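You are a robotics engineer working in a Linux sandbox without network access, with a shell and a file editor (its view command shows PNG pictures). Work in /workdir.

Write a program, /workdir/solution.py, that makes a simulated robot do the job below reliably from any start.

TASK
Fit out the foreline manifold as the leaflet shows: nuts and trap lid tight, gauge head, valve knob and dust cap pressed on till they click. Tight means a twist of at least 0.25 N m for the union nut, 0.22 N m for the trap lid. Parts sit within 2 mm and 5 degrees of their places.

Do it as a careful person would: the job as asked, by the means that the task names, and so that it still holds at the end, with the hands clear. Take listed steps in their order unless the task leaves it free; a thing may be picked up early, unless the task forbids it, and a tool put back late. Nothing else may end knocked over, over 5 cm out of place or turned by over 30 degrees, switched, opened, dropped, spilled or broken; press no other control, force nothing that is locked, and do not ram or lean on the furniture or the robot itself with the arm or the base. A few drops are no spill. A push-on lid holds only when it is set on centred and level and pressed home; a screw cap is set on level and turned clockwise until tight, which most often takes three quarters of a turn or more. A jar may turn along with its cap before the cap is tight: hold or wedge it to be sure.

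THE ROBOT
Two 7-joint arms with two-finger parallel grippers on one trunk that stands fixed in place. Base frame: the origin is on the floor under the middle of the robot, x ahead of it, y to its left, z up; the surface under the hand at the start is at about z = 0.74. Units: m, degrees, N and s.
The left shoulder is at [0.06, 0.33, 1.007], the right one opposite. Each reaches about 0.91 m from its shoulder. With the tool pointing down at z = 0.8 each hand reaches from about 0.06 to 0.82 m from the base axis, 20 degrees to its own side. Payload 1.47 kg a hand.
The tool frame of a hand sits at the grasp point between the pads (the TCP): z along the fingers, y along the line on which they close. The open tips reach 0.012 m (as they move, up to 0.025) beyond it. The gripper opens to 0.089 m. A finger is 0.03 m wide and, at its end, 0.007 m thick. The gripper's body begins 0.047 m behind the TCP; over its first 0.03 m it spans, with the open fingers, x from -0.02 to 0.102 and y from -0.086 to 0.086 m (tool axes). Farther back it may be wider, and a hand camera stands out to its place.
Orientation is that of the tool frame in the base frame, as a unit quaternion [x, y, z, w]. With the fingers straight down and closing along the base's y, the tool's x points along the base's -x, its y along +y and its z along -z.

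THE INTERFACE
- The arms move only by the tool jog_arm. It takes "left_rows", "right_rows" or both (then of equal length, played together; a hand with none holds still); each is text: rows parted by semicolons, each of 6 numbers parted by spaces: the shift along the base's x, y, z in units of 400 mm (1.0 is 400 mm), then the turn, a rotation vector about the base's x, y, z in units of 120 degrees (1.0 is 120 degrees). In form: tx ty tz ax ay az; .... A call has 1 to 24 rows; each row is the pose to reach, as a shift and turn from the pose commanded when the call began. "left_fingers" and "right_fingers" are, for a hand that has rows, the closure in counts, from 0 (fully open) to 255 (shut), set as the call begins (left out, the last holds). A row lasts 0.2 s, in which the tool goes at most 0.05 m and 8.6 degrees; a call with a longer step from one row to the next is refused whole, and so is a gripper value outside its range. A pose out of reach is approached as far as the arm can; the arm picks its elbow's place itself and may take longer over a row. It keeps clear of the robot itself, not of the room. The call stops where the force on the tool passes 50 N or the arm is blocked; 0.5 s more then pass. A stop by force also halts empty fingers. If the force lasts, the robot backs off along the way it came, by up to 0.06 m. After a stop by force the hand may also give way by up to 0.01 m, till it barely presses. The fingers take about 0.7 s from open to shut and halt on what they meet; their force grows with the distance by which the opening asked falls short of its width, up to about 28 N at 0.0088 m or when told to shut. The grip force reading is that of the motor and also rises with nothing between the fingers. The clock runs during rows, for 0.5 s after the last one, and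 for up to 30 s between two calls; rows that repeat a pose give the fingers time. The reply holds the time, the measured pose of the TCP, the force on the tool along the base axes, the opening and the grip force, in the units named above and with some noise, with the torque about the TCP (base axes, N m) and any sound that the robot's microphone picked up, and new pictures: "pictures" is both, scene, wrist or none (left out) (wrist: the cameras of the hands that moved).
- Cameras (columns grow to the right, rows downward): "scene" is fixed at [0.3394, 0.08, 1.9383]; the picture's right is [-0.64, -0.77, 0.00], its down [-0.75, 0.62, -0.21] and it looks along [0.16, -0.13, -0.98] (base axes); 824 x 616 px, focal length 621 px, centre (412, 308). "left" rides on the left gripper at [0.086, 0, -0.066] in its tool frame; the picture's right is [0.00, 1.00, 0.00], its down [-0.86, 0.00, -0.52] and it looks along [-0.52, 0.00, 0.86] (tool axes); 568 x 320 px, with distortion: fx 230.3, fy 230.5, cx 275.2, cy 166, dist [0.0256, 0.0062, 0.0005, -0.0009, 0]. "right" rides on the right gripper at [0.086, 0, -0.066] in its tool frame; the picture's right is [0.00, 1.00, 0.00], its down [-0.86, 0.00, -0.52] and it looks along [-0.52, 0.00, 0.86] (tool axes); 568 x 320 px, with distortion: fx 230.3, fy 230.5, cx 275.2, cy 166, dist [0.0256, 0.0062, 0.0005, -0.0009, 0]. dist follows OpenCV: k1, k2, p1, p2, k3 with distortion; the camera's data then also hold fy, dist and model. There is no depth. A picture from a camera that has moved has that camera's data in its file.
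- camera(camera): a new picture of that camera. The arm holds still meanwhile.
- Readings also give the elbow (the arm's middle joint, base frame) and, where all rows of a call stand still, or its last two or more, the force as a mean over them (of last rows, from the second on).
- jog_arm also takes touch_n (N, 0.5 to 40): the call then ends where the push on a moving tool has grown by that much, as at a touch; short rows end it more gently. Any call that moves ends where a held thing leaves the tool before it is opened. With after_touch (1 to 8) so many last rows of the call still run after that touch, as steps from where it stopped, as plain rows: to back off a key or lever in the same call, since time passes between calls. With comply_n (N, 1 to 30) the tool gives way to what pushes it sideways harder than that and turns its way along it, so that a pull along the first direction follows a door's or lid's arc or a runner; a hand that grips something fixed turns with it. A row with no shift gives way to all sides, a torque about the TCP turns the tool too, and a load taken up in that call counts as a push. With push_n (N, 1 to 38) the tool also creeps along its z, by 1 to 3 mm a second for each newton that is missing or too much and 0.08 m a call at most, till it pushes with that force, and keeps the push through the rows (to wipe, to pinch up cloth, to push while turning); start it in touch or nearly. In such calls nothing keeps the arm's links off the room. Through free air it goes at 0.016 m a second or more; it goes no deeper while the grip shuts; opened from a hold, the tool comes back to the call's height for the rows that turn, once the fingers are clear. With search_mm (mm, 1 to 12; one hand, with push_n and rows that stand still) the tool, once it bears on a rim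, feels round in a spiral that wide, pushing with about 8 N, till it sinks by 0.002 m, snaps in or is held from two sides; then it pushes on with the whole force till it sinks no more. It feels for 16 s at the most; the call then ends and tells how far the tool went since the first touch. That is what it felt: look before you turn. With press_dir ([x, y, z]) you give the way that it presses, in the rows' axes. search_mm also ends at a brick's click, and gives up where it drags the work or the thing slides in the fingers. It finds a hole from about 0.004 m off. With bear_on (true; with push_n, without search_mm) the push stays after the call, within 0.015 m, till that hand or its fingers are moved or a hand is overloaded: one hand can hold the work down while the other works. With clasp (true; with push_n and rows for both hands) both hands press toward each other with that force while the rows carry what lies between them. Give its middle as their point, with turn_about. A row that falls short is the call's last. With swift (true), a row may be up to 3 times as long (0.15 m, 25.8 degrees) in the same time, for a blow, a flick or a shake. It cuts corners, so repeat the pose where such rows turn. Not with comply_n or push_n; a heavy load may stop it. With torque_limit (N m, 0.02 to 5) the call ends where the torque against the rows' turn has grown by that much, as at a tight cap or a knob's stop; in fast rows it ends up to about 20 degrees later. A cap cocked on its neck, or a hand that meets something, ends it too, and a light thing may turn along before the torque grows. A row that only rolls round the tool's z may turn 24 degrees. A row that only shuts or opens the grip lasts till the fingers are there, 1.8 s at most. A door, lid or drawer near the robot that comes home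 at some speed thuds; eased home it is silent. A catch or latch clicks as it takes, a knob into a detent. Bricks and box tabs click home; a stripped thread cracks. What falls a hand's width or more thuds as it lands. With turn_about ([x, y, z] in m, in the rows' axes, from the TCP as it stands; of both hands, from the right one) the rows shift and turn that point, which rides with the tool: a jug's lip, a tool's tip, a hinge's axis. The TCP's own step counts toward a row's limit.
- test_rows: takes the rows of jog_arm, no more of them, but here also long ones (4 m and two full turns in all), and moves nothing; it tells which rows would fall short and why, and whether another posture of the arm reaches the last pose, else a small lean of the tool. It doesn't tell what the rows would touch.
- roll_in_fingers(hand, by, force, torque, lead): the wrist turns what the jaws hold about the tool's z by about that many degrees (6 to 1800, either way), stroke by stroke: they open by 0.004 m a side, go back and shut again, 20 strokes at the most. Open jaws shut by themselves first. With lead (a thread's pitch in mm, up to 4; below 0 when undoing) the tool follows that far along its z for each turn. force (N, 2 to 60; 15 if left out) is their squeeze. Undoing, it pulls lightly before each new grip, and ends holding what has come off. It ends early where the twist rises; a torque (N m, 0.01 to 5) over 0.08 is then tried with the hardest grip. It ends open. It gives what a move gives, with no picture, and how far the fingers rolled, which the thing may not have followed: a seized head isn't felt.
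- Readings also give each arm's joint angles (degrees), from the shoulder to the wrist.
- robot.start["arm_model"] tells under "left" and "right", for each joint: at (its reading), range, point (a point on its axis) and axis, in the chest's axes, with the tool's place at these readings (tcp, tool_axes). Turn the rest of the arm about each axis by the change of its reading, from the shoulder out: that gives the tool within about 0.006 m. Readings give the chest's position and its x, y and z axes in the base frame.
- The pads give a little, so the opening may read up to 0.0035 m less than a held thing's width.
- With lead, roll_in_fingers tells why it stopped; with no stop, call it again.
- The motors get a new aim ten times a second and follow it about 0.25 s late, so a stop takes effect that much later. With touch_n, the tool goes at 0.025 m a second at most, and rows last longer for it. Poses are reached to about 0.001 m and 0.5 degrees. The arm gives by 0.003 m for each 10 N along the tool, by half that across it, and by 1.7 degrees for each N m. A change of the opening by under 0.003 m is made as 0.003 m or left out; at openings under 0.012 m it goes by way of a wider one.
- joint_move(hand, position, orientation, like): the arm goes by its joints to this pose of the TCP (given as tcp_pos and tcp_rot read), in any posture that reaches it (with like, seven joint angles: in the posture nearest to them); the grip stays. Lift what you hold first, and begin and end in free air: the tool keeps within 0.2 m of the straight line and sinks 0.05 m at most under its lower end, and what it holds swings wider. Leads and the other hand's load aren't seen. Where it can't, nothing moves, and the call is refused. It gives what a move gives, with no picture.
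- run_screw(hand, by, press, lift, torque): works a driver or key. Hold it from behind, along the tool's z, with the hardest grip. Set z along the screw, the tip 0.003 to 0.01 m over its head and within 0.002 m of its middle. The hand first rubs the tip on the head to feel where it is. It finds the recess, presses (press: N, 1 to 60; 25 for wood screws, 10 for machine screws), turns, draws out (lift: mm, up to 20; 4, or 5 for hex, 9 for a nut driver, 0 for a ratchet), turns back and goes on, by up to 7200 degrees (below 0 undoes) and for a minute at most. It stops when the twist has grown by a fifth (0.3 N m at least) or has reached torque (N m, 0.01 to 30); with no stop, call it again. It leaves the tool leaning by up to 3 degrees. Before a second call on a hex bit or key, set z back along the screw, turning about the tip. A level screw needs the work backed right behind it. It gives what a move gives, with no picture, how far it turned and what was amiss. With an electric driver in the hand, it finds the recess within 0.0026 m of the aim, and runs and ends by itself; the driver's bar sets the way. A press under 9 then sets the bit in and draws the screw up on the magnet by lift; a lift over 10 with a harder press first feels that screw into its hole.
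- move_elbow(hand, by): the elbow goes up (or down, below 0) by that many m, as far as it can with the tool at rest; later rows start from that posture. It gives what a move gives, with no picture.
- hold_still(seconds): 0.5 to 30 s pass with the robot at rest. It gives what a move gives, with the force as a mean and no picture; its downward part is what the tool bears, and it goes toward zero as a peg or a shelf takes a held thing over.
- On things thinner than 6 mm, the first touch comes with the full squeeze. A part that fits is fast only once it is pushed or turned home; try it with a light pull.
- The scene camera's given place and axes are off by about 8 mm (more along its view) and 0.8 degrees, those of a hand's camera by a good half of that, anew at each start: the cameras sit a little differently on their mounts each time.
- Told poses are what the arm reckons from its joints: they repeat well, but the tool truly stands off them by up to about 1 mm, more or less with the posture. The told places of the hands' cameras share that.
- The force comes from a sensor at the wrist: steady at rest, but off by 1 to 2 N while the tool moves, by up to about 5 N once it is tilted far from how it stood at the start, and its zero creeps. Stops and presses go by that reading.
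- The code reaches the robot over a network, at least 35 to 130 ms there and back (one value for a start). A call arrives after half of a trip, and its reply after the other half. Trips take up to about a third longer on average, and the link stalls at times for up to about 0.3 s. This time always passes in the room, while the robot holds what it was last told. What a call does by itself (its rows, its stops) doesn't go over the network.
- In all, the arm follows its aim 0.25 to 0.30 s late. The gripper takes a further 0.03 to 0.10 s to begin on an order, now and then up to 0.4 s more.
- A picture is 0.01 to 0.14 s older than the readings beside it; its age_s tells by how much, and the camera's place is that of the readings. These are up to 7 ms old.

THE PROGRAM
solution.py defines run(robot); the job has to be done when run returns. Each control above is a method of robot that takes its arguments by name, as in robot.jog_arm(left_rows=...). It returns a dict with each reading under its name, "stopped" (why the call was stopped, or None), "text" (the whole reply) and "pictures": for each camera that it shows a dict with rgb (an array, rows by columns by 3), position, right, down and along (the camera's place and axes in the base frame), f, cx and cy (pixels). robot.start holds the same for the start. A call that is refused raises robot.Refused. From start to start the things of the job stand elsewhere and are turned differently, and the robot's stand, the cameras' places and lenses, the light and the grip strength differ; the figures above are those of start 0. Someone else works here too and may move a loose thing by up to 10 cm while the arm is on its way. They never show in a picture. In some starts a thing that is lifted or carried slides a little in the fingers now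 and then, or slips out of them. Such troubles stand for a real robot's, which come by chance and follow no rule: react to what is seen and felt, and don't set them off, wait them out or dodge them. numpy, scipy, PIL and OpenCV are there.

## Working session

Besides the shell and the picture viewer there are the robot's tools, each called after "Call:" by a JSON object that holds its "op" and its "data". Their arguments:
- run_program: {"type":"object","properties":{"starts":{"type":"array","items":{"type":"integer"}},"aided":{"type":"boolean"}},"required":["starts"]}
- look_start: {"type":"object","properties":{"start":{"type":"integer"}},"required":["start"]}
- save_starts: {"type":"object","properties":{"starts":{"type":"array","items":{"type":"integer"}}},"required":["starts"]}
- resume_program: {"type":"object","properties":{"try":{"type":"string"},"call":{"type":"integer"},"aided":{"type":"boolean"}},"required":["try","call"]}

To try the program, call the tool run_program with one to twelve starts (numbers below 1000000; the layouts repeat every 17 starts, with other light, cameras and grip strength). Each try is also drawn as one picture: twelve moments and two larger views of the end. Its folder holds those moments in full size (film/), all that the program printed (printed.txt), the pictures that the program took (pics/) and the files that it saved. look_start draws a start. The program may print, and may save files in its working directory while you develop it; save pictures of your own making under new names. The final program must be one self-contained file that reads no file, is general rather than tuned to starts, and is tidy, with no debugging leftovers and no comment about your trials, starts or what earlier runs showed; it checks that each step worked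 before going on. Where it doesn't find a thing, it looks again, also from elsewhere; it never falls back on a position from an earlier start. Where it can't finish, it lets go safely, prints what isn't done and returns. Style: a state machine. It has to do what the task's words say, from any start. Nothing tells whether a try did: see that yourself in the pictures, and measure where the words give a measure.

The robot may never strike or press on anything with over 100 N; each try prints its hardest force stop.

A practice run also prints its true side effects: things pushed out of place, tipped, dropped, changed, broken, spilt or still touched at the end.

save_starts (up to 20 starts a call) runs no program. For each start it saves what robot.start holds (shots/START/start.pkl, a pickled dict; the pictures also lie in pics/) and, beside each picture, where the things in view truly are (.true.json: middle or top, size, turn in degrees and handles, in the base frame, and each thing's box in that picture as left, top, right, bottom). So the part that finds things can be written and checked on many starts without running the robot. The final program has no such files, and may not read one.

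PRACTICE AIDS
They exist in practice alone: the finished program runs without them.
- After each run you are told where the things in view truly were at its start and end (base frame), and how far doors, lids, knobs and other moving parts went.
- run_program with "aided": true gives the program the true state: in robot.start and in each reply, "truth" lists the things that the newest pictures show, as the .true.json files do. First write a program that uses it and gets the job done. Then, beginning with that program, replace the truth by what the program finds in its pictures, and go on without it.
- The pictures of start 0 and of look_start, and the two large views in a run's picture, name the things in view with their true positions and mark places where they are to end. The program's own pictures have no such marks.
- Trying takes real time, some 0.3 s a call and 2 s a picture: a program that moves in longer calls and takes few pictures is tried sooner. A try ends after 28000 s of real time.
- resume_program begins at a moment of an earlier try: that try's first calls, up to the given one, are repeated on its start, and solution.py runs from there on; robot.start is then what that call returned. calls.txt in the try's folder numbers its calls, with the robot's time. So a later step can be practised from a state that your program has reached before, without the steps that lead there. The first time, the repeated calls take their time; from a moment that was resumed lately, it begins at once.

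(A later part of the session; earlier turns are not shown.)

```bash
cd /workdir/dev; sed -n 1,330p src/g_job.py
```

```text
# ---------------------------------------------------------------- the job

@dataclass(frozen=True)
class Fit:
    """Heights of a part's bottom over the rim of its port, and how it is made fast.

    It meets its mate at `entry` if it is off centre, rests at `seat`, and ends at `home`.
    """
    entry: float
    seat: float
    home: float
    torque: float = 0.0
    clicks: bool = False


def fit(entry, seat, home=None, **fastening):
    return Fit(entry * MM, seat * MM, (seat if home is None else home) * MM, **fastening)


FITS = {
    "drying cartridge": fit(0, -36), "small ring": fit(0, -3), "large ring": fit(0, -3),
    "gauge tube": fit(8, 5), "valve housing": fit(8, 5),
    "blanking stopper": fit(8, 5), "hose nozzle": fit(8, 5),
    "union nut": fit(0, -2.5, -9, torque=0.25), "trap lid": fit(0, -2.5, -9, torque=0.22),
    "gauge head": fit(57, 47, 45, clicks=True), "valve knob": fit(51, 42.7, 41, clicks=True),
    "dust cap": fit(56, 38, 36, clicks=True),
}
LEAFLET_STEPS = (
    (2, "drying cartridge", "trap"),
    (3, "large ring", "trap"), *((3, "small ring", port) for port in SMALL_PORTS),
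    (4, "gauge tube", "gauge"), (4, "valve housing", "vent"),
    (4, "blanking stopper", "spare"), (4, "hose nozzle", "pump"),
    (5, "trap lid", "trap"), *((5, "union nut", port) for port in SMALL_PORTS),
    (6, "gauge head", "gauge"), (6, "valve knob", "vent"), (6, "dust cap", "pump"),
)
TILTS = (0, 5, 10, 15, 20, 25, 30, 35, 40, 45)
PITCH = 2.2 * MM
SETBACKS = 10


@dataclass(eq=False)
class Task:
    step: int
    kind: str
    port: str
    body: Body = None
    done: bool = False
    setbacks: int = 0

    def __str__(self):
        return f"{self.kind} on the {self.port} port"


class Job:
    """The state machine. Each state is a method that returns the next one, or None at the end."""

    def __init__(self, robot):
        readings = dict(robot.start)
        self.robot = robot
        self.arms = [Arm(robot, side, readings) for side in ("right", "left")]
        self.tasks = [Task(*entry) for entry in LEAFLET_STEPS]
        self.manifold = self.leaflet = None
        self.scene_correction = np.zeros(6)
        self.loose = []
        self.footprint = []
        self.arm = self.task = self.grip = None
        self.relay = False
        self.spurned = []
        self.lookouts = None
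        self.lost_at = None

    def run(self):
        state = self.find_work
        while state:
            dev("STATE", state.__name__, self.task, self.arm and self.arm.side)  #dev
            try:
                state = state()
            except (Trouble, self.robot.Refused) as trouble:
                print(f"setback: {trouble}")
                state = self.after(trouble)
        self.finish()

    # ------------------------------------------------------------ what is known

    @property
    def open_tasks(self):
        return [task for task in self.tasks if not task.done]

    def home_of(self, task):
        socket = self.manifold.socket(task.port)
        return Body(task.kind, socket.base + UP * (socket.shape.height + FITS[task.kind].home))

    def built(self, finished=False):
        """The ports with what is on them now, or with what will be on them in the end."""
        return ([self.manifold.socket(port) for port in PORTS]
                + [task.body or self.home_of(task) for task in self.tasks if task.body or finished])

    def stack_top(self, port):
        bodies = [self.manifold.socket(port)] + [t.body for t in self.tasks if t.port == port and t.body]
        return max(body.base[2] + body.shape.height for body in bodies)

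    def work_area(self):
        """The edges of the part of the bench that is known to hold only things of the job."""
        corners = [self.manifold.at(x, y, 0) for x in (-0.1, 0.1) for y in (-0.21, 0.21)]
        corners += self.footprint + [s.body.base for s in self.loose if s.worth > 1.05]
        return ConvexHull(np.array(corners)[:, :2]).equations

    def terrain(self, without=None, finished=False):
        loose = [s.body for s in self.loose if s.body is not without]
        return Terrain(self.manifold, self.leaflet, self.work_area(), self.built(finished) + loose)

    def in_zone(self, points):
        local = (points - self.manifold.origin) @ level_axes(self.manifold.angle)
        return (np.abs(local[..., 0] - 0.01) < 0.34) & (np.abs(local[..., 1]) < 0.56)

    def scene(self):
        picture = self.robot.camera(camera="scene")["pictures"]["scene"]
        return View(picture, self.scene_correction, [b for arm in self.arms for b in arm.blocks()])

    def bench(self, view, extra=()):
        blocks = self.manifold.blocks() + self.leaflet.blocks() + [box_round(b) for b in [*self.built(), *extra]]
        return Bench(view, self.in_zone, blocks)

    def survey(self, view, middle, radius, extra=()):
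        """Brings the list of loose parts up to date within a circle."""
        bench, places = self.bench(view, extra), disc_grid(middle * [1, 1, 0] + UP * BENCH, radius, 4 * MM)
        places = places[self.in_zone(places) & view.inside(view.project(places))]
        seen = bench.parts(places, dict.fromkeys(task.kind for task in self.open_tasks if not task.body))
        dev("SEEN", [(s.body.kind, s.body.base[:2].round(4).tolist(), round(s.colours, 2), round(s.edges, 2), round(s.share, 2)) for s in seen])  #dev
        for old in list(self.loose):
            new = [s for s in seen if touching(s.body, old.body)]
            if any(s.share < 0.8 for s in new) and old.share > new[0].share:
                seen = [s for s in seen if s not in new]
            elif new or (apart(old.body.base, middle) < radius - 0.01
                         and bench.match_upright(old.body.kind, old.body.base[None])[1][0] > 0.8):
                self.loose.remove(old)
        self.loose += seen
        return seen

    def sightings(self, kind):
        """The likeliest parts of a kind, no more than are still wanted."""
        wanted = sum(task.kind == kind and not task.body for task in self.tasks)
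        return sorted((s for s in self.loose if s.body.kind == kind), key=lambda s: -s.worth)[:wanted]

    # ------------------------------------------------------------ moves that several states use

    def park(self, arm):
        aim = 55 * np.sign(arm.shoulder[1])
        spot = arm.shoulder + np.append(0.27 * heading(aim), 0.07)
        if np.linalg.norm(arm.position - spot) > 0.02:
            goal = Pose(spot, aim + np.clip(arm.wrist_angle, -90, 90))
            if self.leaflet:
                travel(arm, goal, self.terrain())
            else:
                arm.swing(goal)

    def use(self, arm):
        for other in self.arms:
            if other is not arm:
                self.park(other)
        self.arm = arm

    def within_reach(self, arm, point, twist=0.0):
        """The upright pose nearest to a point that the arm reaches."""
        aim, radius = arm.aim(point), max(apart(point, arm.shoulder), 0.25)
        while True:
            pose = Pose(np.append(arm.shoulder[:2] + heading(aim) * radius, point[2]), aim + twist)
            if arm.stretch(pose) < arm.STRETCH - 0.01:
                return pose
            radius -= 0.01

    def port_yaw(self, point):
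        """The yaw at a port: the fingers close across the manifold, clear of the next ports."""
        aim = self.arm.aim(point)
        return min((self.manifold.angle + side for side in (90, -90)), key=lambda yaw: abs(wrap(yaw - aim))
                   + 1000 * (abs(wrap(yaw - aim)) > 135) + abs(wrap(yaw - aim) - self.arm.wrist_angle))

    def serves(self, arm, port):
        return arm.stretch(Pose(self.manifold.at(0, PORTS[port], 0.2), 0.0)) < arm.STRETCH + 0.006

    # ------------------------------------------------------------ states: finding the work

    def find_work(self):
        for arm in self.arms:
            self.park(arm)
        views = [self.scene()]
        manifold, contrast = find_manifold(views[0])
        lookouts = [(arm, y, twist) for twist in (140, -100) for y in (0.1, 0.35) for arm in self.arms]
        while contrast < 0.9 and lookouts:
            arm, y, twist = lookouts.pop(0)
            self.use(arm)
            arm.swing(self.within_reach(arm, np.array([0.5, y * np.sign(arm.shoulder[1]), BENCH + 0.32]), twist))
            views.append(arm.look())
            manifold, contrast = max((manifold, contrast), find_manifold(views[-1]), key=lambda pair: pair[1])
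        if contrast < 0.6:
            print("the manifold is not to be seen")
            return None
        self.manifold, (self.leaflet, _) = manifold, find_leaflet(views, manifold)
        dev("MANIFOLD", manifold, contrast, self.leaflet)  #dev
        self.first_scene = views[0]
        self.scene_marks = bore_marks(views[0], manifold, 4 * MM)
        return self.calibrate

    def calibrate(self):
        """Learns how each hand's camera sits, and where the hand finds the rims of its ports."""
        for arm in sorted(self.arms, key=lambda arm: apart(arm.shoulder, self.manifold.origin)):
            if not arm.calibrated and any(self.serves(arm, port) for port in PORTS):
                self.calibrate_arm(arm)
        for port in PORTS:
            if not any(port in arm.rims for arm in self.arms):
                print(f"no hand reaches the {port} port")
                return None
        self.scene_correction = adjust(self.scene_marks, self.manifold, (0.007, 0.008), [1e-5] * 4)[0]
        self.first_scene.correct(self.scene_correction)
        self.leaflet, contrast = find_leaflet([self.first_scene], self.manifold)
        dev("LEAFLET", self.leaflet, contrast, self.scene_correction)  #dev
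        self.survey(self.first_scene, self.manifold.origin, 0.66)
        self.footprint = [s.body.base for s in self.loose if s.worth > 1.05]
        return self.choose

    def calibrate_arm(self, arm):
        self.use(arm)
        ports = [port for port in PORTS if self.serves(arm, port)]
        nearest = min(SMALL_PORTS, key=lambda port: apart(self.manifold.socket(port).base, arm.shoulder))
        anchor, marks = self.manifold.at(0, np.clip(PORTS[nearest], -0.1, 0.02), 0.19), []
        for twist in np.array([110, 0, -110]) * (1 if arm.wrist_angle > 0 else -1):
            travel(arm, self.within_reach(arm, anchor, twist), self.terrain(), 0.085)
            view = arm.look()
            guess, contrast = find_manifold(view, self.manifold)
            if contrast > 0.45:
                marks += bore_marks(view, guess, 5 * MM)
        doubt = (0.004, 0.006)
        arm.correction, self.manifold, miss = adjust(marks, self.manifold, doubt, (0.02, 0.02, 0.001, 1.5))
        dev("CAL1", arm.side, len(marks), miss, arm.correction, self.manifold)  #dev
        if len(marks) < 4 or miss > 1:
            raise Trouble(f"the {arm.side} camera does not show the ports clearly")
        for port in ports:
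            marks += self.measure_port(port)
        level = np.mean([rim[2] - self.manifold.socket(port).shape.height - DECK for port, rim in arm.rims.items()])
        felt = Manifold(np.append(self.manifold.origin[:2], level), self.manifold.angle)
        arm.correction, placed, miss = adjust(marks, felt, doubt, (0.005, 0.005, 0.0001, 0.5))
        dev("CAL2", arm.side, len(marks), miss, arm.correction, placed, {p: ((r - placed.at(0, PORTS[p], RIM)) * 1e3).round(2).tolist() for p, r in arm.rims.items()})  #dev
        self.manifold = Manifold(np.append(placed.origin[:2], BENCH), placed.angle)
        arm.calibrated = True

    def measure_port(self, port):
        """Looks at a port from two opposite sides, which cancels the camera's errors, and feels its rim."""
        arm, socket, marks, middles = self.arm, self.manifold.socket(port), [], []
        top = socket.base + UP * socket.shape.height
        pose = Pose(top + UP * 0.06, arm.aim(top) + (90 if arm.wrist_angle > 0 else -90))
        travel(arm, pose, self.terrain(), 0.07)
        for turn in (0, -2 * arm.twist(pose)):
            if turn:
                arm.roll(turn)
            view = arm.look()
            body, quality = fit_edges(view, socket, LEVEL * 2 * MM, 3 * MM)
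            dev("PORT", port, ((body.base - socket.base) * 1e3).round(2), round(quality, 2))  #dev
            middles.append(body.base if quality > 0.25 else socket.base)
            marks += bore_marks(view, self.manifold, 2 * MM)
        middle, opening = np.mean(middles, 0), 2 * socket.shape.radius - 0.013
        touch = Pose(np.append(middle[:2], top[2] + tip_reach(opening)), arm.pose.yaw)
        arm.go(touch.shifted(UP * 0.008), 0.015, opening=opening)
        if not arm.feel_down(touch, 4 * MM):
            raise Trouble(f"the rim of the {port} port is not where it seemed")
        arm.rims[port] = np.append(middle[:2], arm.position[2] - tip_reach(arm.opening))
        dev("RIM", port, arm.rims[port], arm.read("wrist_force"))  #dev
        return marks

    # ------------------------------------------------------------ states: choosing and finding a part

    def ways_to_take(self, body, terrain, arms, tilts):
        found = [grip for arm in arms for grip in grips(arm, body, terrain, tilts)]
        for grip in found:
            grip.cost += 3 * (grip.arm is not self.arm) + 30 * (not grip.arm.calibrated)
            grip.cost += 12 * sum(arm is grip.arm and apart(pose.position, grip.pose.position) < 0.03
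                                  and abs(wrap(pose.yaw - grip.pose.yaw)) < 35 for arm, pose in self.spurned)
        return found

    def shut_in(self):
        """A part that the fitted manifold would make hard to take, with its task."""
        for task in self.open_tasks:
            for sighting in self.sightings(task.kind):
                terrain = self.terrain(sighting.body, finished=True)
                if not any(grip.clearance > 7 * MM for arm in self.arms
                           for grip in grips(arm, sighting.body, terrain, TILTS)):
                    return task, sighting
        return None, None

    def choose(self):
        """Picks the next part of the leaflet's present step, and the hand and grip for it."""
        if not self.open_tasks:
            return None
        step, options = self.open_tasks[0].step, []
        tasks = [task for task in self.open_tasks if task.step == step]
        early, sighting = self.shut_in() if step == 4 and len(tasks) == 4 else (None, None)
        for task in [early] if early else tasks:
            servers = [arm for arm in self.arms if task.port in arm.rims and (task.step == step)]
            for sighting in [sighting] if early else self.sightings(task.kind):
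                terrain = self.terrain(sighting.body)
                direct = self.ways_to_take(sighting.body, terrain, servers, [0])
                extra = 10 * apart(sighting.body.base, self.manifold.socket(task.port).base) - 50 * bool(early)
                options += [(grip.cost + extra, task, grip, False) for grip in direct]
                if not any(grip.cost < 15 for grip in direct):
                    options += [(grip.cost + extra + 15, task, grip, True)
                                for grip in self.ways_to_take(sighting.body, terrain, self.arms, TILTS)]
            if options and min(option[0] for option in options) < 12:
                break
        if not options:
            self.task = tasks[0]
            if self.sightings(self.task.kind):
                self.loose.remove(self.sightings(self.task.kind)[0])
                raise Trouble(f"no hand can get at the {self.task.kind}")
            return self.search
        _, self.task, self.grip, self.relay = min(options, key=lambda option: option[0])
        dev("CHOSE", self.task, self.grip.arm.side, self.grip.body.base.round(4), "yaw %.0f tilt %.0f clr %.1f cost %.1f" % (self.grip.pose.yaw, self.grip.pose.tilt, self.grip.clearance * 1e3, self.grip.cost), "relay" * self.relay, "early" * bool(early))  #dev
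        return self.approach

    def search(self):
        """Looks for a missing part: first with the scene camera, then from lookouts over the bench."""
        if self.lookouts is None:
            for arm in self.arms:
                self.park(arm)
            self.survey(self.scene(), self.manifold.origin, 0.66)
            spots = [self.manifold.at(x, y, 0.19) for x in (-0.16, 0.05) for y in np.linspace(-0.4, 0.4, 5)]
            self.lookouts = sorted(spots, key=lambda spot: apart(spot, self.manifold.origin if self.lost_at is None
                                                                 else self.lost_at))
        elif self.lookouts:
            spot = self.lookouts.pop(0)
```

```bash
cd /workdir/dev; sed -n 330,640p src/g_job.py
```

```text
            spot = self.lookouts.pop(0)
            self.use(min(self.arms, key=lambda arm: apart(arm.shoulder, spot) + (not arm.calibrated)))
            twist = (20, -70, 70, 130, -130)[self.task.setbacks % 5]
            travel(self.arm, self.within_reach(self.arm, spot, twist), self.terrain(), 0.085)
            self.survey(self.arm.look(), spot, 0.22)
        else:
            self.lookouts = None
            raise Trouble(f"the {self.task.kind} is not to be seen")
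        return self.choose

    def approach(self):
        """Looks at the part from just above it, since it may have been moved."""
        grip, arm = self.grip, self.grip.arm
        self.use(arm)
        travel(arm, grip.above, self.terrain(), grip.opening)
        seen = self.survey(arm.look(), grip.body.base, 0.13)
        self.lost_at = grip.body.base
        for sighting in seen:
            if sighting.body.kind == self.task.kind and apart(sighting.body.base, grip.body.base) < 0.02:
                again = grips(arm, sighting.body, self.terrain(sighting.body), [grip.pose.tilt], [grip.pose.yaw])
                dev("AGAIN", ((sighting.body.base - grip.body.base) * 1e3).round(1), again and again[0].clearance)  #dev
                if again and again[0].clearance > 0.6 * min(grip.clearance, 0.01):
                    self.grip = again[0]
                    return self.take
        self.spurned.append((arm, grip.pose))
        raise Trouble(f"the {self.task.kind} is not as it was seen")

    # ------------------------------------------------------------ states: taking and carrying

    def take(self):
        """Feels the bench beside the part, grips it at a known height and measures how it is held."""
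        grip, arm, hold = self.grip, self.arm, HOLDS[self.task.kind]
        if abs(arm.opening - grip.opening) > 3 * MM:
            arm.set_fingers(grip.opening)
        drop, level = tip_drop(arm.opening, grip.pose.tilt), BENCH
        arm.go(grip.above)
        self.spurned.append((arm, grip.pose))
        if arm.feel_down(grip.pose.at_height(BENCH + drop)):
            level = arm.position[2] - drop
            if level > BENCH + 2.2 * MM:
                raise Trouble(f"a finger met something over the {self.task.kind}")
        dev("LEVEL", round(level, 4), arm.read("wrist_force"), (arm.position - grip.pose.position).round(4))  #dev
        arm.go(grip.pose.shifted(UP * (level - BENCH)), 0.015)
        arm.set_fingers(0.0)
        if abs(arm.opening - hold.width) > 2.5 * MM:
            arm.set_fingers(grip.opening)
            raise Trouble(f"the fingers shut to {arm.opening:.4f} m on the {self.task.kind}")
        across, sideways = (np.append(heading(grip.pose.yaw + turn), 0) for turn in (0, 90))
        base = np.append(grip.body.base[:2], level)
        base -= sideways * ((base - arm.position) @ sideways)
        freedoms = np.array([[*across * 2 * MM, 0, 0, 0], [*sideways * 0.5 * MM, 0, 0, 0]])
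        body, quality = fit_edges(arm.look(), Body(self.task.kind, base), freedoms, 2 * MM)
        dev("HELD", self.task.kind, "w %.4f" % arm.opening, "x %.2f y %.2f" % ((body.base - base) @ across * 1e3, (body.base - base) @ sideways * 1e3), round(quality, 2))  #dev
        self.seen_load = Body(body.kind, (body.base - arm.position) @ arm.axes, body.axis @ arm.axes)
        arm.take_up(Body(body.kind, base + across * ((body.base - base) @ across) * (quality > 0.25)))
        self.loose = [s for s in self.loose if s.body is not grip.body]
        self.spurned.pop()
        self.lookouts = None
        return self.set_down if self.relay else self.carry

    def slid(self, view):
        """Whether the part sits otherwise in the fingers than when it was taken."""
        arm, load = self.arm, self.seen_load
        x, y, z = arm.axes.T
        before = Body(load.kind, arm.position + arm.axes @ load.base, arm.axes @ load.axis)
        freedoms = np.array([[*x * 2 * MM, 0, 0, 0], [*z * MM, 0, 0, 0], [*y * 0.3 * MM, 0, 0, 0],
                             [0, 0, 0, *y * 0.04]])
        body, quality = fit_edges(view, before, freedoms, 3 * MM)
        shift = np.linalg.norm(view.project(body.middle) - view.project(before.middle)) * view.pixel_size(body.middle)
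        lean = np.degrees(np.linalg.norm(np.cross(body.axis, before.axis)))
        dev("SLID", ((body.middle - before.middle) @ arm.axes * 1e3).round(2), "shift %.2f lean %.1f q %.2f" % (shift * 1e3, lean, quality))  #dev
        return shift > 0.6 * MM or lean > 3.5

    def over_port(self, height, offset=(0.0, 0.0), yaw=None):
        """The pose that holds the part's bottom at this height over its port's rim."""
        arm = self.arm
        pose = Pose(arm.rims[self.task.port] + [*offset, height], arm.pose.yaw if yaw is None else yaw)
        return pose.shifted(-pose.axes @ arm.load.base)

    def carry(self):
        arm, rim = self.arm, self.arm.rims[self.task.port]
        clear = self.stack_top(self.task.port) - rim[2] + 0.016
        travel(arm, self.over_port(clear, yaw=self.port_yaw(rim)), self.terrain())
        if self.slid(arm.look()):
            raise Trouble(f"the {self.task.kind} has slid in the fingers")
        return self.seat

    def free_spot(self):
        """A grip for setting the held part down where a hand that serves its port can take it upright."""
        arm, kind, area = self.arm, self.arm.load.kind, self.work_area()
        terrain, tilt = self.terrain(finished=True), self.grip.pose.tilt
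        spots = disc_grid(self.manifold.origin, 0.5, 0.015)
        spots = spots[(spots[:, :2] @ area[:, :2].T + area[:, 2]).max(1) < -0.025]
        local = (spots - self.manifold.origin) @ level_axes(self.manifold.angle)
        room = np.hypot(np.maximum(np.abs(local[:, 0]) - 0.05, 0), np.maximum(np.abs(local[:, 1]) - 0.22, 0))
        for sighting in self.loose:
            room = np.minimum(room, np.linalg.norm((spots - sighting.body.middle)[:, :2], axis=1) - sighting.body.spread)
        costs = (0.5 / np.minimum(room, 0.085).clip(1e-3) + 6 * np.linalg.norm(spots - arm.position, axis=1)
                 + 20 * (local[:, 0] > 0.02))
        takers = [other for other in self.arms if self.task.port in other.rims]
        for least in (9 * MM, 3 * MM):
            for spot in spots[np.argsort(costs)][:(room > SHAPES[kind].radius + 0.012).sum()]:
                body = Body(kind, spot)
                flat = Pose(spot + UP * 0.1, 0.0)
                if not any(0.2 < other.stretch(flat) < other.STRETCH - 0.02 for other in takers):
                    continue
                giving = [grip for grip in grips(arm, body, self.terrain(), [tilt]) if grip.clearance > least]
                if giving and any(grip.clearance > least for other in takers
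                                  for grip in grips(other, body, terrain, [0])):
                    return giving[0]
        raise Trouble(f"there is no room to set the {kind} down")

    def set_down(self):
        """Sets the held part on the bench, to be taken afresh."""
        arm = self.arm
        for _ in range(4):
            grip = self.free_spot()
            pose = Pose(grip.body.base, grip.pose.yaw, grip.pose.tilt)
            pose = pose.shifted(-pose.axes @ arm.load.base)
            travel(arm, pose.shifted(UP * 0.062), self.terrain())
            self.survey(arm.look(), grip.body.base, 0.11, [arm.held])
            if self.terrain().clearance(pose.carry(skin_of(grip.opening, arm.load))) > 2 * MM:
                break
        touched = arm.feel_down(pose, 4 * MM)
        dev("DOWN", touched, arm.held.base.round(4))  #dev
        if not touched or arm.held.base[2] > BENCH + 0.012:
            arm.go(pose.shifted(UP * 0.062))
            raise Trouble("the bench is not free there")
        body = Body(arm.load.kind, np.append(arm.held.base[:2], BENCH))
        arm.let_go(grip.opening)
        self.loose.append(Sighting(body, 1.0, 0.7, 1.0, MM))
        arm.go(pose.shifted(UP * 0.062), 0.02)
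        return self.choose

    # ------------------------------------------------------------ states: fitting a part

    def depth(self):
        return float(self.arm.held.base[2] - self.arm.rims[self.task.port][2])

    def lower(self, offset):
        """Lowers the part, aiming afresh on the way, until it rests; returns the height of its bottom."""
        arm, way = self.arm, FITS[self.task.kind]
        above = way.entry + 2.5 * MM
        marks = np.linspace(self.depth(), above, int(abs(self.depth() - above) / 0.02) + 3)[1:]
        for height in marks:
            if arm.slide(self.over_port(height, offset), 4 * MM, touch_n=4):
                return self.depth()
        if way.entry - way.seat > 8 * MM:
            if (arm.slide(self.over_port(way.entry - 3 * MM, offset), MM, touch_n=3)
                    or arm.slide(self.over_port(way.seat + 2 * MM, offset), 2.5 * MM, touch_n=4)):
                return self.depth()
        arm.slide(self.over_port(way.seat - 4 * MM, offset), MM, touch_n=3.5)
        return self.depth()

    def seat(self):
        """Sets the part on; where it meets the rim instead, tries a little to the side."""
        arm, task, way = self.arm, self.task, FITS[self.task.kind]
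        arm.sounds.clear()
        rings = [np.zeros((1, 3)), circle(0.8 * MM, 4), circle(1.5 * MM, 6)]
        for offset in np.concatenate(rings)[:, :2]:
            calm = arm.read("wrist_force")
            depth = self.lower(offset)
            dev("SEAT", task.kind, (offset * 1e3).round(1), "depth %.1f" % (depth * 1e3), (arm.read("wrist_force") - calm).round(1), ((arm.held.base - arm.rims[task.port])[:2] * 1e3).round(2))  #dev
            if depth < way.seat + max(1.5 * MM, 0.4 * (way.entry - way.seat)):
                break
            arm.go(self.over_port(max(depth, way.entry) + 3 * MM, offset), 5 * MM)
        else:
            raise Trouble(f"the {task} does not go on")
        task.body = Body(task.kind, arm.held.base)
        arm.let_go(HOLDS[task.kind].width + 0.011)
        return self.screw if way.torque else self.press if way.clicks else self.check

    def twist_felt(self, zero):
        return float(self.arm.read("wrist_torque")[2] - zero)

    def screw(self):
        """Turns the nut or lid down stroke by stroke, and then by small steps to well over its torque."""
        arm, task, way, hold = self.arm, self.task, FITS[self.task.kind], HOLDS[self.task.kind]
        rim, turned = arm.rims[task.port], 0.0
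        while turned < 2200:
            arm.set_fingers(hold.width + 0.011)
            arm.roll(150 - arm.wrist_angle)
            height = max(way.seat - turned / 360 * PITCH, way.home) + hold.low + tip_reach(hold.width)
            arm.go(Pose(rim + UP * height, arm.pose.yaw))
            zero = self.twist_felt(0.0)
            arm.set_fingers(0.0)
            if abs(arm.opening - hold.width) > 2.5 * MM:
                raise Trouble(f"the {task} is not square in the fingers")
            start = arm.wrist_angle
            while arm.wrist_angle > -140:
                angle = min(arm.wrist_angle + 150, 160)
                stopped = arm.roll(-angle, 10.0, angle / 360 * PITCH, torque_limit=0.15)
                dev("TURN", round(turned + start - arm.wrist_angle), arm.read("wrist_torque"), arm.read("wrist_force"), bool(stopped))  #dev
                if stopped and self.tighten(zero):
                    dev("TIGHT", round(turned + start - arm.wrist_angle))  #dev
                    arm.set_fingers(hold.width + 0.011)
                    task.body = Body(task.kind, rim + UP * way.home)
                    return self.check
            turned += start - arm.wrist_angle
        raise Trouble(f"the {task} does not come tight")

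    def tighten(self, zero):
        arm, torque, twists = self.arm, FITS[self.task.kind].torque, []
        while len(twists) < 12 and arm.wrist_angle > -168:
            arm.roll(-2.0, 1.1)
            twists.append(self.twist_felt(zero))
            dev("NUDGE", round(arm.wrist_angle, 1), round(twists[-1], 2), arm.read("wrist_force"))  #dev
            if twists[-1] > 1.45 * torque:
                return True
            if len(twists) >= 5 and max(twists[-3:]) < 0.08:
                break
        return len(twists) >= 4 and min(twists[-4:]) > 1.15 * torque

    def press(self):
        """Presses the part home with the shut finger tips, harder and harder until it clicks."""
        arm, task, way = self.arm, self.task, FITS[self.task.kind]
        top = task.body.base + UP * task.body.shape.height
        touch = Pose(top + UP * tip_reach(0.0), arm.pose.yaw)
        arm.go(touch.shifted(UP * 0.008), 0.015)
        arm.set_fingers(0.0)
        calm = arm.read("wrist_force")
        if not arm.feel_down(touch):
            raise Trouble(f"the {task} is not under the fingers")
        for _ in range(16):
            force = arm.read("wrist_force") - calm
            depth = arm.position[2] - tip_reach(0.0) - task.body.shape.height - arm.rims[task.port][2]
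            dev("PRESS", task.kind, force.round(1), "depth %.1f" % (depth * 1e3), (arm.position - touch.position)[:2].round(4), arm.sounds)  #dev
            if force[2] > 41 or (arm.sounds and force[2] > 15):
                break
            aside = (force[:2] * 0.12 * MM).clip(-MM, MM)
            arm.send([(np.append(aside, -1.5 * MM), arm.step_to(touch)[1])])
        arm.go(touch.shifted(UP * 0.012), 0.01)
        if not arm.sounds and depth > (way.home + way.seat) / 2:
            raise Trouble(f"the {task} does not click")
        task.body = Body(task.kind, np.append(task.body.base[:2], arm.rims[task.port][2] + way.home))
        return self.check

    def check(self):
        """Looks at the part on its port."""
        arm, task = self.arm, self.task
        rim = arm.rims[task.port]
        pose = Pose(np.append(rim[:2], self.stack_top(task.port) + 0.04), arm.pose.yaw)
        arm.go(pose, 0.02)
        arm.set_fingers(0.07)
        expected = Body(task.kind, rim + UP * FITS[task.kind].home)
        others = [b for b in self.built() if b is not task.body and b.base[2] + b.shape.height > expected.base[2]]
        freedoms = np.concatenate([LEVEL * MM, [[0, 0, 0.5 * MM, 0, 0, 0]], np.roll(LEVEL, 3, 1) * 0.04])
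        body, quality = fit_edges(arm.look(), expected, freedoms, 2 * MM, others)
        dev("CHECK", task.kind, ((body.middle - expected.middle) * 1e3).round(2), "lean %.1f q %.2f" % (body.lean, quality))  #dev
        task.done = True
        print(f"done: {task}")
        return self.choose

    # ------------------------------------------------------------ setbacks and the end

    def after(self, trouble):
        """Counts a setback and picks the state that makes it good."""
        counted = self.task or self.tasks[0]
        counted.setbacks += 1
        if counted.setbacks > SETBACKS:
            return None
        if self.task is None:
            return self.calibrate if self.manifold else self.find_work
        if isinstance(trouble, Dropped):
            self.lost_at, self.arm.load = self.arm.held.base, None
        return self.recover

    def recover(self):
        if self.arm.load:
            return self.set_down
        if self.task.body and not self.task.done:
            return None
        return self.choose

    def finish(self):
        for arm in self.arms:
            try:
                if self.manifold:
                    arm.let_go(min(arm.opening + 0.012, 0.088))
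                    self.park(arm)
            except (Trouble, self.robot.Refused) as trouble:
                print(f"the {arm.side} hand stays where it is: {trouble}")
        for task in self.open_tasks:
            print(f"not done: {task}")
        if not self.open_tasks:
            print("the manifold is fitted out")


def run(robot):
    Job(robot).run()
```

```bash
cd /workdir/runs; cut -c1-330 011_start8/log.txt | head -90; echo; cut -c1-300 011_start0/log.txt | head -40
```

```text
   0    0.0 STATE find_work None None
   5   15.9 MANIFOLD Manifold(origin=array([ 0.425, -0.13 ,  0.74 ]), angle=0.0) 1.4961933612823486 Leaflet(origin=array([ 0.593, -0.122,  0.74 ]), angle=1.5)
   5   15.9 STATE calibrate None right
  11   27.8 CAL1 right 11 0.24674893428934297 [-0.002  -0.0004 -0.0037  0.0024  0.0068  0.0034] Manifold(origin=array([ 0.426 , -0.1304,  0.7398]), angle=-0.5817714255298165)
  13   31.0 PORT trap [-2.06 -0.2   0.  ] 0.53
  15   33.6 PORT trap [-3.26 -0.29  0.  ] 0.52
  18   37.9 RIM trap [0.425  0.0314 0.8087] [ 0.1 -0.2  1. ]
  21   40.9 PORT gauge [-2.04 -0.51  0.  ] 0.49
  23   43.5 PORT gauge [-1.28 -0.25  0.  ] 0.44
  26   47.2 RIM gauge [ 0.4252 -0.0508  0.7904] [-0.1  0.3  0.5]
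  29   49.3 PORT vent [-0.36  0.45  0.  ] 0.5
  31   51.9 PORT vent [-1.74 -0.34  0.  ] 0.48
  34   55.6 RIM vent [ 0.425  -0.1303  0.7904] [0.4 0.5 1.3]
  37   57.9 PORT spare [-0.76 -0.17  0.  ] 0.51
  39   60.5 PORT spare [-0.01  0.63  0.  ] 0.52
  42   64.3 RIM spare [ 0.4248 -0.2102  0.7905] [0.  0.2 1. ]
  45   66.4 PORT pump [1.18 0.2  0.  ] 0.48
  47   69.1 PORT pump [ 0.28 -0.39  0.  ] 0.47
  50   73.2 RIM pump [ 0.4251 -0.2905  0.7905] [-0.3 -0.2  0.8]
  50   73.2 CAL2 right 30 0.2434018963440252 [-0.0017 -0.0002 -0.0046  0.0012  0.0083 -0.0067] Manifold(origin=array([ 0.425 , -0.1304,  0.7407]), angle=-0.011874857461173227) {'trap': [-0.04, -0.27, 18.51], 'gauge': [0.15, -0.4, 0.2], 'vent': [-0.04, 0.04, 0.2], 'spare': [-0.17, 0.22, 0.3], 'pump': [0.15, -0.1, 0.3]}
  58   90.4 CAL1 left 11 0.09479758948845074 [-0.0001  0.002  -0.0004 -0.001   0.0015  0.0008] Manifold(origin=array([ 0.4229, -0.1301,  0.7399]), angle=-0.09497368758474578)
  60   92.2 PORT trap [ 0.61 -0.38  0.  ] 0.46
  62   94.8 PORT trap [-0.06 -0.87  0.  ] 0.47
  65   99.2 RIM trap [0.4234 0.0313 0.8083] [ 0.4 -0.1  0.7]
  68  101.3 PORT gauge [-0.06 -0.75  0.  ] 0.54
  70  103.9 PORT gauge [ 0.38 -0.06  0.  ] 0.56
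  73  107.9 RIM gauge [ 0.4232 -0.0505  0.7902] [ 0.9 -0.1  0.4]
  76  110.0 PORT vent [-0.55 -0.54  0.  ] 0.55
  78  112.6 PORT vent [ 0.72 -0.08  0.  ] 0.59
  81  116.5 RIM vent [ 0.423  -0.1304  0.7903] [0.6 0.1 0.9]
  84  118.6 PORT spare [-0.36 -0.84  0.  ] 0.56
  86  121.2 PORT spare [ 0.02 -0.3   0.  ] 0.53
  89  125.1 RIM spare [ 0.4226 -0.2107  0.7902] [0.5 0.5 1. ]
  89  125.1 CAL2 left 23 0.23101274739416056 [ 0.0002  0.0021 -0.0015 -0.0021  0.0006  0.0008] Manifold(origin=array([ 0.4228, -0.1306,  0.7404]), angle=-0.10517641112199111) {'trap': [0.29, -0.16, 18.43], 'gauge': [0.19, 0.06, 0.33], 'vent': [0.13, 0.16, 0.43], 'spare': [-0.11, -0.1, 0.33]}
  89  125.1 LEAFLET Leaflet(origin=array([0.6108, 0.0031, 0.74  ]), angle=15.894823588878008) 0.2622508406639099 [0. 0. 0. 0. 0. 0.]
  89  125.1 SEEN [('small ring', [0.2246, -0.4508], 1.0, 0.8, 1.0)]
  89  125.1 STATE choose None left
  89  125.1 STATE search drying cartridge on the trap port left
  92  138.1 SEEN [('small ring', [0.2246, -0.4508], 1.0, 0.8, 1.0), ('union nut', [0.2707, 0.0335], 0.8, 0.61, 0.55)]
  92  138.1 STATE choose drying cartridge on the trap port left
  92  138.1 STATE search drying cartridge on the trap port left
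  94  146.6 SEEN [('union nut', [0.5083, -0.0327], 1.04, 0.55, 0.76), ('blanking stopper', [0.5131, -0.1464], 1.02, 0.61, 1.0), ('valve knob', [0.3384, -0.2958], 1.0, 0.67, 1.0), ('gauge head', [0.3026, -0.0589], 1.0, 0.6, 1.0), ('valve housing', [0.3458, -0.2045], 0.98, 0.57, 1.0)]
  94  146.6 STATE choose drying cartridge on the trap port right
  94  146.6 STATE search drying cartridge on the trap port right
  96  150.0 SEEN [('valve housing', [0.3464, -0.2052], 1.01, 0.63, 1.0), ('valve knob', [0.3385, -0.2979], 1.01, 0.74, 0.81), ('small ring', [0.2486, -0.2716], 0.99, 0.71, 1.0), ('dust cap', [0.233, -0.1597], 0.99, 0.7, 1.0), ('gauge head', [0.3031, -0.0586], 0.89, 0.74, 1.0)]
  96  150.0 STATE choose drying cartridge on the trap port right
  96  150.0 STATE search drying cartridge on the trap port right
  98  155.8 SEEN [('hose nozzle', [0.5202, -0.3497], 1.05, 0.52, 1.0), ('trap lid', [0.4535, -0.4634], 1.03, 0.39, 1.0), ('valve knob', [0.3395, -0.2969], 1.0, 0.69, 0.97), ('valve housing', [0.3472, -0.2052], 0.98, 0.57, 0.88), ('blanking stopper', [0.5139, -0.1461], 0.92, 0.63, 0.67), ('gauge tube', [0.3637, -0.3965], 0.68, 0.
  98  155.8 STATE choose drying cartridge on the trap port right
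  98  155.8 STATE search drying cartridge on the trap port right
 101  164.6 SEEN [('small ring', [0.436, 0.1406], 1.06, 0.79, 1.0), ('union nut', [0.5066, -0.0349], 1.05, 0.61, 1.0), ('small ring', [0.5139, 0.061], 1.04, 0.82, 1.0), ('blanking stopper', [0.511, -0.148], 1.04, 0.56, 0.97), ('drying cartridge', [0.3187, 0.1206], 1.02, 0.65, 1.0), ('union nut', [0.2844, 0.0312], 0.92, 0.67, 1.0
 101  164.6 STATE choose drying cartridge on the trap port left
 101  164.6 CHOSE drying cartridge on the trap port left [0.3187 0.1206 0.74  ] yaw -9 tilt 0 clr 17.9 cost 3.8  
 101  164.6 STATE approach drying cartridge on the trap port left
 104  168.5 SEEN [('large ring', [0.2428, 0.1659], 1.06, 0.59, 0.74), ('drying cartridge', [0.3186, 0.1207], 0.99, 0.65, 1.0), ('union nut', [0.2835, 0.0306], 0.95, 0.64, 0.99)]
 104  168.5 AGAIN [-0.1  0.1  0. ] 0.019824085358481732
 104  168.5 STATE take drying cartridge on the trap port left
 107  175.6 LEVEL 0.7401 [0.4 0.5 1.3] [-0.0002  0.0003 -0.0394]
 110  178.1 HELD drying cartridge w 0.0127 x -0.21 y -0.28 0.62
 110  178.1 STATE carry drying cartridge on the trap port left
 113  182.6 SLID [1.3  0.68 0.02] shift 1.25 lean 0.7 q 0.64
 113  182.6 PRINT setback: the drying cartridge has slid in the fingers
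 113  182.6 STATE recover drying cartridge on the trap port left
 113  182.6 STATE set_down drying cartridge on the trap port left
 116  185.2 SEEN [('small ring', [0.4362, 0.1413], 1.03, 0.71, 1.0), ('large ring', [0.2424, 0.167], 0.98, 0.69, 1.0)]
 118  190.5 DOWN True [0.3333 0.1388 0.7403]
 120  193.2 STATE choose drying cartridge on the trap port left
 120  193.2 CHOSE drying cartridge on the trap port left [0.3333 0.1388 0.74  ] yaw -95 tilt 0 clr 26.8 cost 3.8  
 120  193.2 STATE approach drying cartridge on the trap port left
 122  194.1 SEEN [('large ring', [0.2429, 0.1669], 1.0, 0.68, 1.0), ('drying cartridge', [0.3324, 0.1372], 1.0, 0.63, 1.0), ('small ring', [0.437, 0.1412], 0.99, 0.69, 1.0), ('union nut', [0.3583, 0.2741], 0.9, 0.68, 1.0)]
 122  194.1 AGAIN [-0.9 -1.6  0. ] 0.025697102159206425
 122  194.1 STATE take drying cartridge on the trap port left
 125  200.3 LEVEL 0.7401 [0.8 0.3 1.4] [ 0.0003  0.0004 -0.0395]
 128  202.8 HELD drying cartridge w 0.0127 x -0.47 y -0.49 0.61
 128  202.8 STATE carry drying cartridge on the trap port left
 131  205.9 SLID [ 0.05 -0.3  -0.33] shift 0.35 lean 0.5 q 0.64
 131  205.9 STATE seat drying cartridge on the trap port left
 135  211.2 SEAT drying cartridge [0. 0.] depth -3.1 [ 0.8 -1.2 -0.1] [0.57 0.52]
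 140  216.9 SEAT drying cartridge [0.8 0. ] depth -3.0 [-0.2  0.9  0.6] [0.52 0.17]
 145  222.6 SEAT drying cartridge [0.  0.8] depth -3.0 [0.3 0.3 0.5] [-0.12  1.21]
 149  227.6 SEAT drying cartridge [-0.8  0. ] depth -2.6 [0.3 0.7 0.9] [-0.18  0.47]
 153  232.4 SEAT drying cartridge [-0.  -0.8] depth -2.0 [0.3 0.  0.8] [ 0.42 -0.43]
 157  237.3 SEAT drying cartridge [1.5 0. ] depth -2.4 [0.  0.1 0.5] [ 1.02 -0.03]
 162  243.0 SEAT drying cartridge [0.8 1.3] depth -3.1 [ 1.2 -0.1 -0.3] [0.52 1.37]
 167  248.5 SEAT drying cartridge [-0.7  1.3] depth -3.0 [0.5 0.  0.3] [-0.17  0.66]
 171  253.8 SEAT drying cartridge [-1.5  0. ] depth -1.9 [ 0.9 -0.1  0.8] [-1.12  0.23]
 175  258.1 SEAT drying cartridge [-0.8 -1.3] depth -0.5 [0.  0.4 0.6] [-0.52 -1.39]
 179  262.8 SEAT drying cartridge [ 0.8 -1.3] depth -1.5 [-0.2  0.8  0.6] [ 1.21 -0.72]
 180  263.6 PRINT setback: the drying cartridge on the trap port does not go on
 180  263.6 STATE recover drying cartridge on the trap port left

   0    0.0 STATE find_work None None
   3    6.7 MANIFOLD Manifold(origin=array([ 0.6925, -0.12  ,  0.74  ]), angle=0.0) 1.1290807008743287 Leaflet(origin=array([ 0.8645, -0.147 ,  0.74  ]), angle=1.5)
   3    6.7 STATE calibrate None None
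   9   21.1 CAL1 right 11 0.22278989564763663 [-0.0019 -0.002  -0.0065 -0.003  -0.0041 -0.0022] Manifold(origin=array([ 0.6765, -0.1318,  0.7397]), angle=-0.3227141133770845)
  11   22.9 PORT vent [-0.72 -1.47  0.  ] 0.43
  13   25.4 PORT vent [-0.85  2.34  0.  ] 0.45
  16   29.0 RIM vent [ 0.6757 -0.1313  0.7916] [-0.2  0.2  0.6]
  19   30.9 PORT spare [-0.79  1.67  0.  ] 0.46
  21   33.6 PORT spare [-0.3  -1.46  0.  ] 0.43
  24   37.0 RIM spare [ 0.6755 -0.2117  0.7918] [-0.2  0.   0.3]
  26   38.3 PORT pump [-0.29 -1.5   0.  ] 0.44
  28   40.8 PORT pump [-0.47  2.16  0.  ] 0.36
  31   44.1 RIM pump [ 0.6752 -0.2914  0.7916] [-0.1  0.   0.7]
  31   44.1 CAL2 right 30 0.3528319672602578 [-0.003   0.0016 -0.0097  0.0034  0.0008 -0.0048] Manifold(origin=array([ 0.6757, -0.1316,  0.7422]), angle=-0.10225731608277491) {'vent': [0.0, 0.31, -0.06], 'spare': [-0.06, -0.02, 0.14], 'pump': [-0.2, 0.21, -0.06]}
  39   61.3 CAL1 left 6 0.176291507060796 [-0.0035 -0.0051  0.0057  0.002  -0.0002  0.0009] Manifold(origin=array([ 0.6742, -0.1296,  0.7404]), angle=0.13674863190315809)
  41   63.2 PORT trap [ 0.45 -0.04  0.  ] 0.49
  43   65.7 PORT trap [1.15 1.39 0.  ] 0.44
  46   69.6 RIM trap [0.6746 0.033  0.8084] [-0.3  0.1  0.4]
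  46   69.6 CAL2 left 8 0.12526040238390124 [-0.0029 -0.0062  0.0068  0.0001 -0.0029  0.0021] Manifold(origin=array([ 0.674 , -0.1298,  0.7394]), angle=-0.01005995022716466) {'trap': [0.6, 0.8, 19.5]}
  46   69.6 PRINT no hand reaches the gauge port
  50   77.0 PRINT not done: drying cartridge on the trap port
  50   77.0 PRINT not done: large ring on the trap port
  50   77.0 PRINT not done: small ring on the gauge port
  50   77.0 PRINT not done: small ring on the vent port
  50   77.0 PRINT not done: small ring on the spare port
  50   77.0 PRINT not done: small ring on the pump port
  50   77.0 PRINT not done: gauge tube on the gauge port
  50   77.0 PRINT not done: valve housing on the vent port
  50   77.0 PRINT not done: blanking stopper on the spare port
  50   77.0 PRINT not done: hose nozzle on the pump port
  50   77.0 PRINT not done: trap lid on the trap port
  50   77.0 PRINT not done: union nut on the gauge port
  50   77.0 PRINT not done: union nut on the vent port
  50   77.0 PRINT not done: union nut on the spare port
  50   77.0 PRINT not done: union nut on the pump port
  50   77.0 PRINT not done: gauge head on the gauge port
  50   77.0 PRINT not done: valve knob on the vent port
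  50   77.0 PRINT not done: dust cap on the pump port
  50   77.0 REAL 77.208083152771
```

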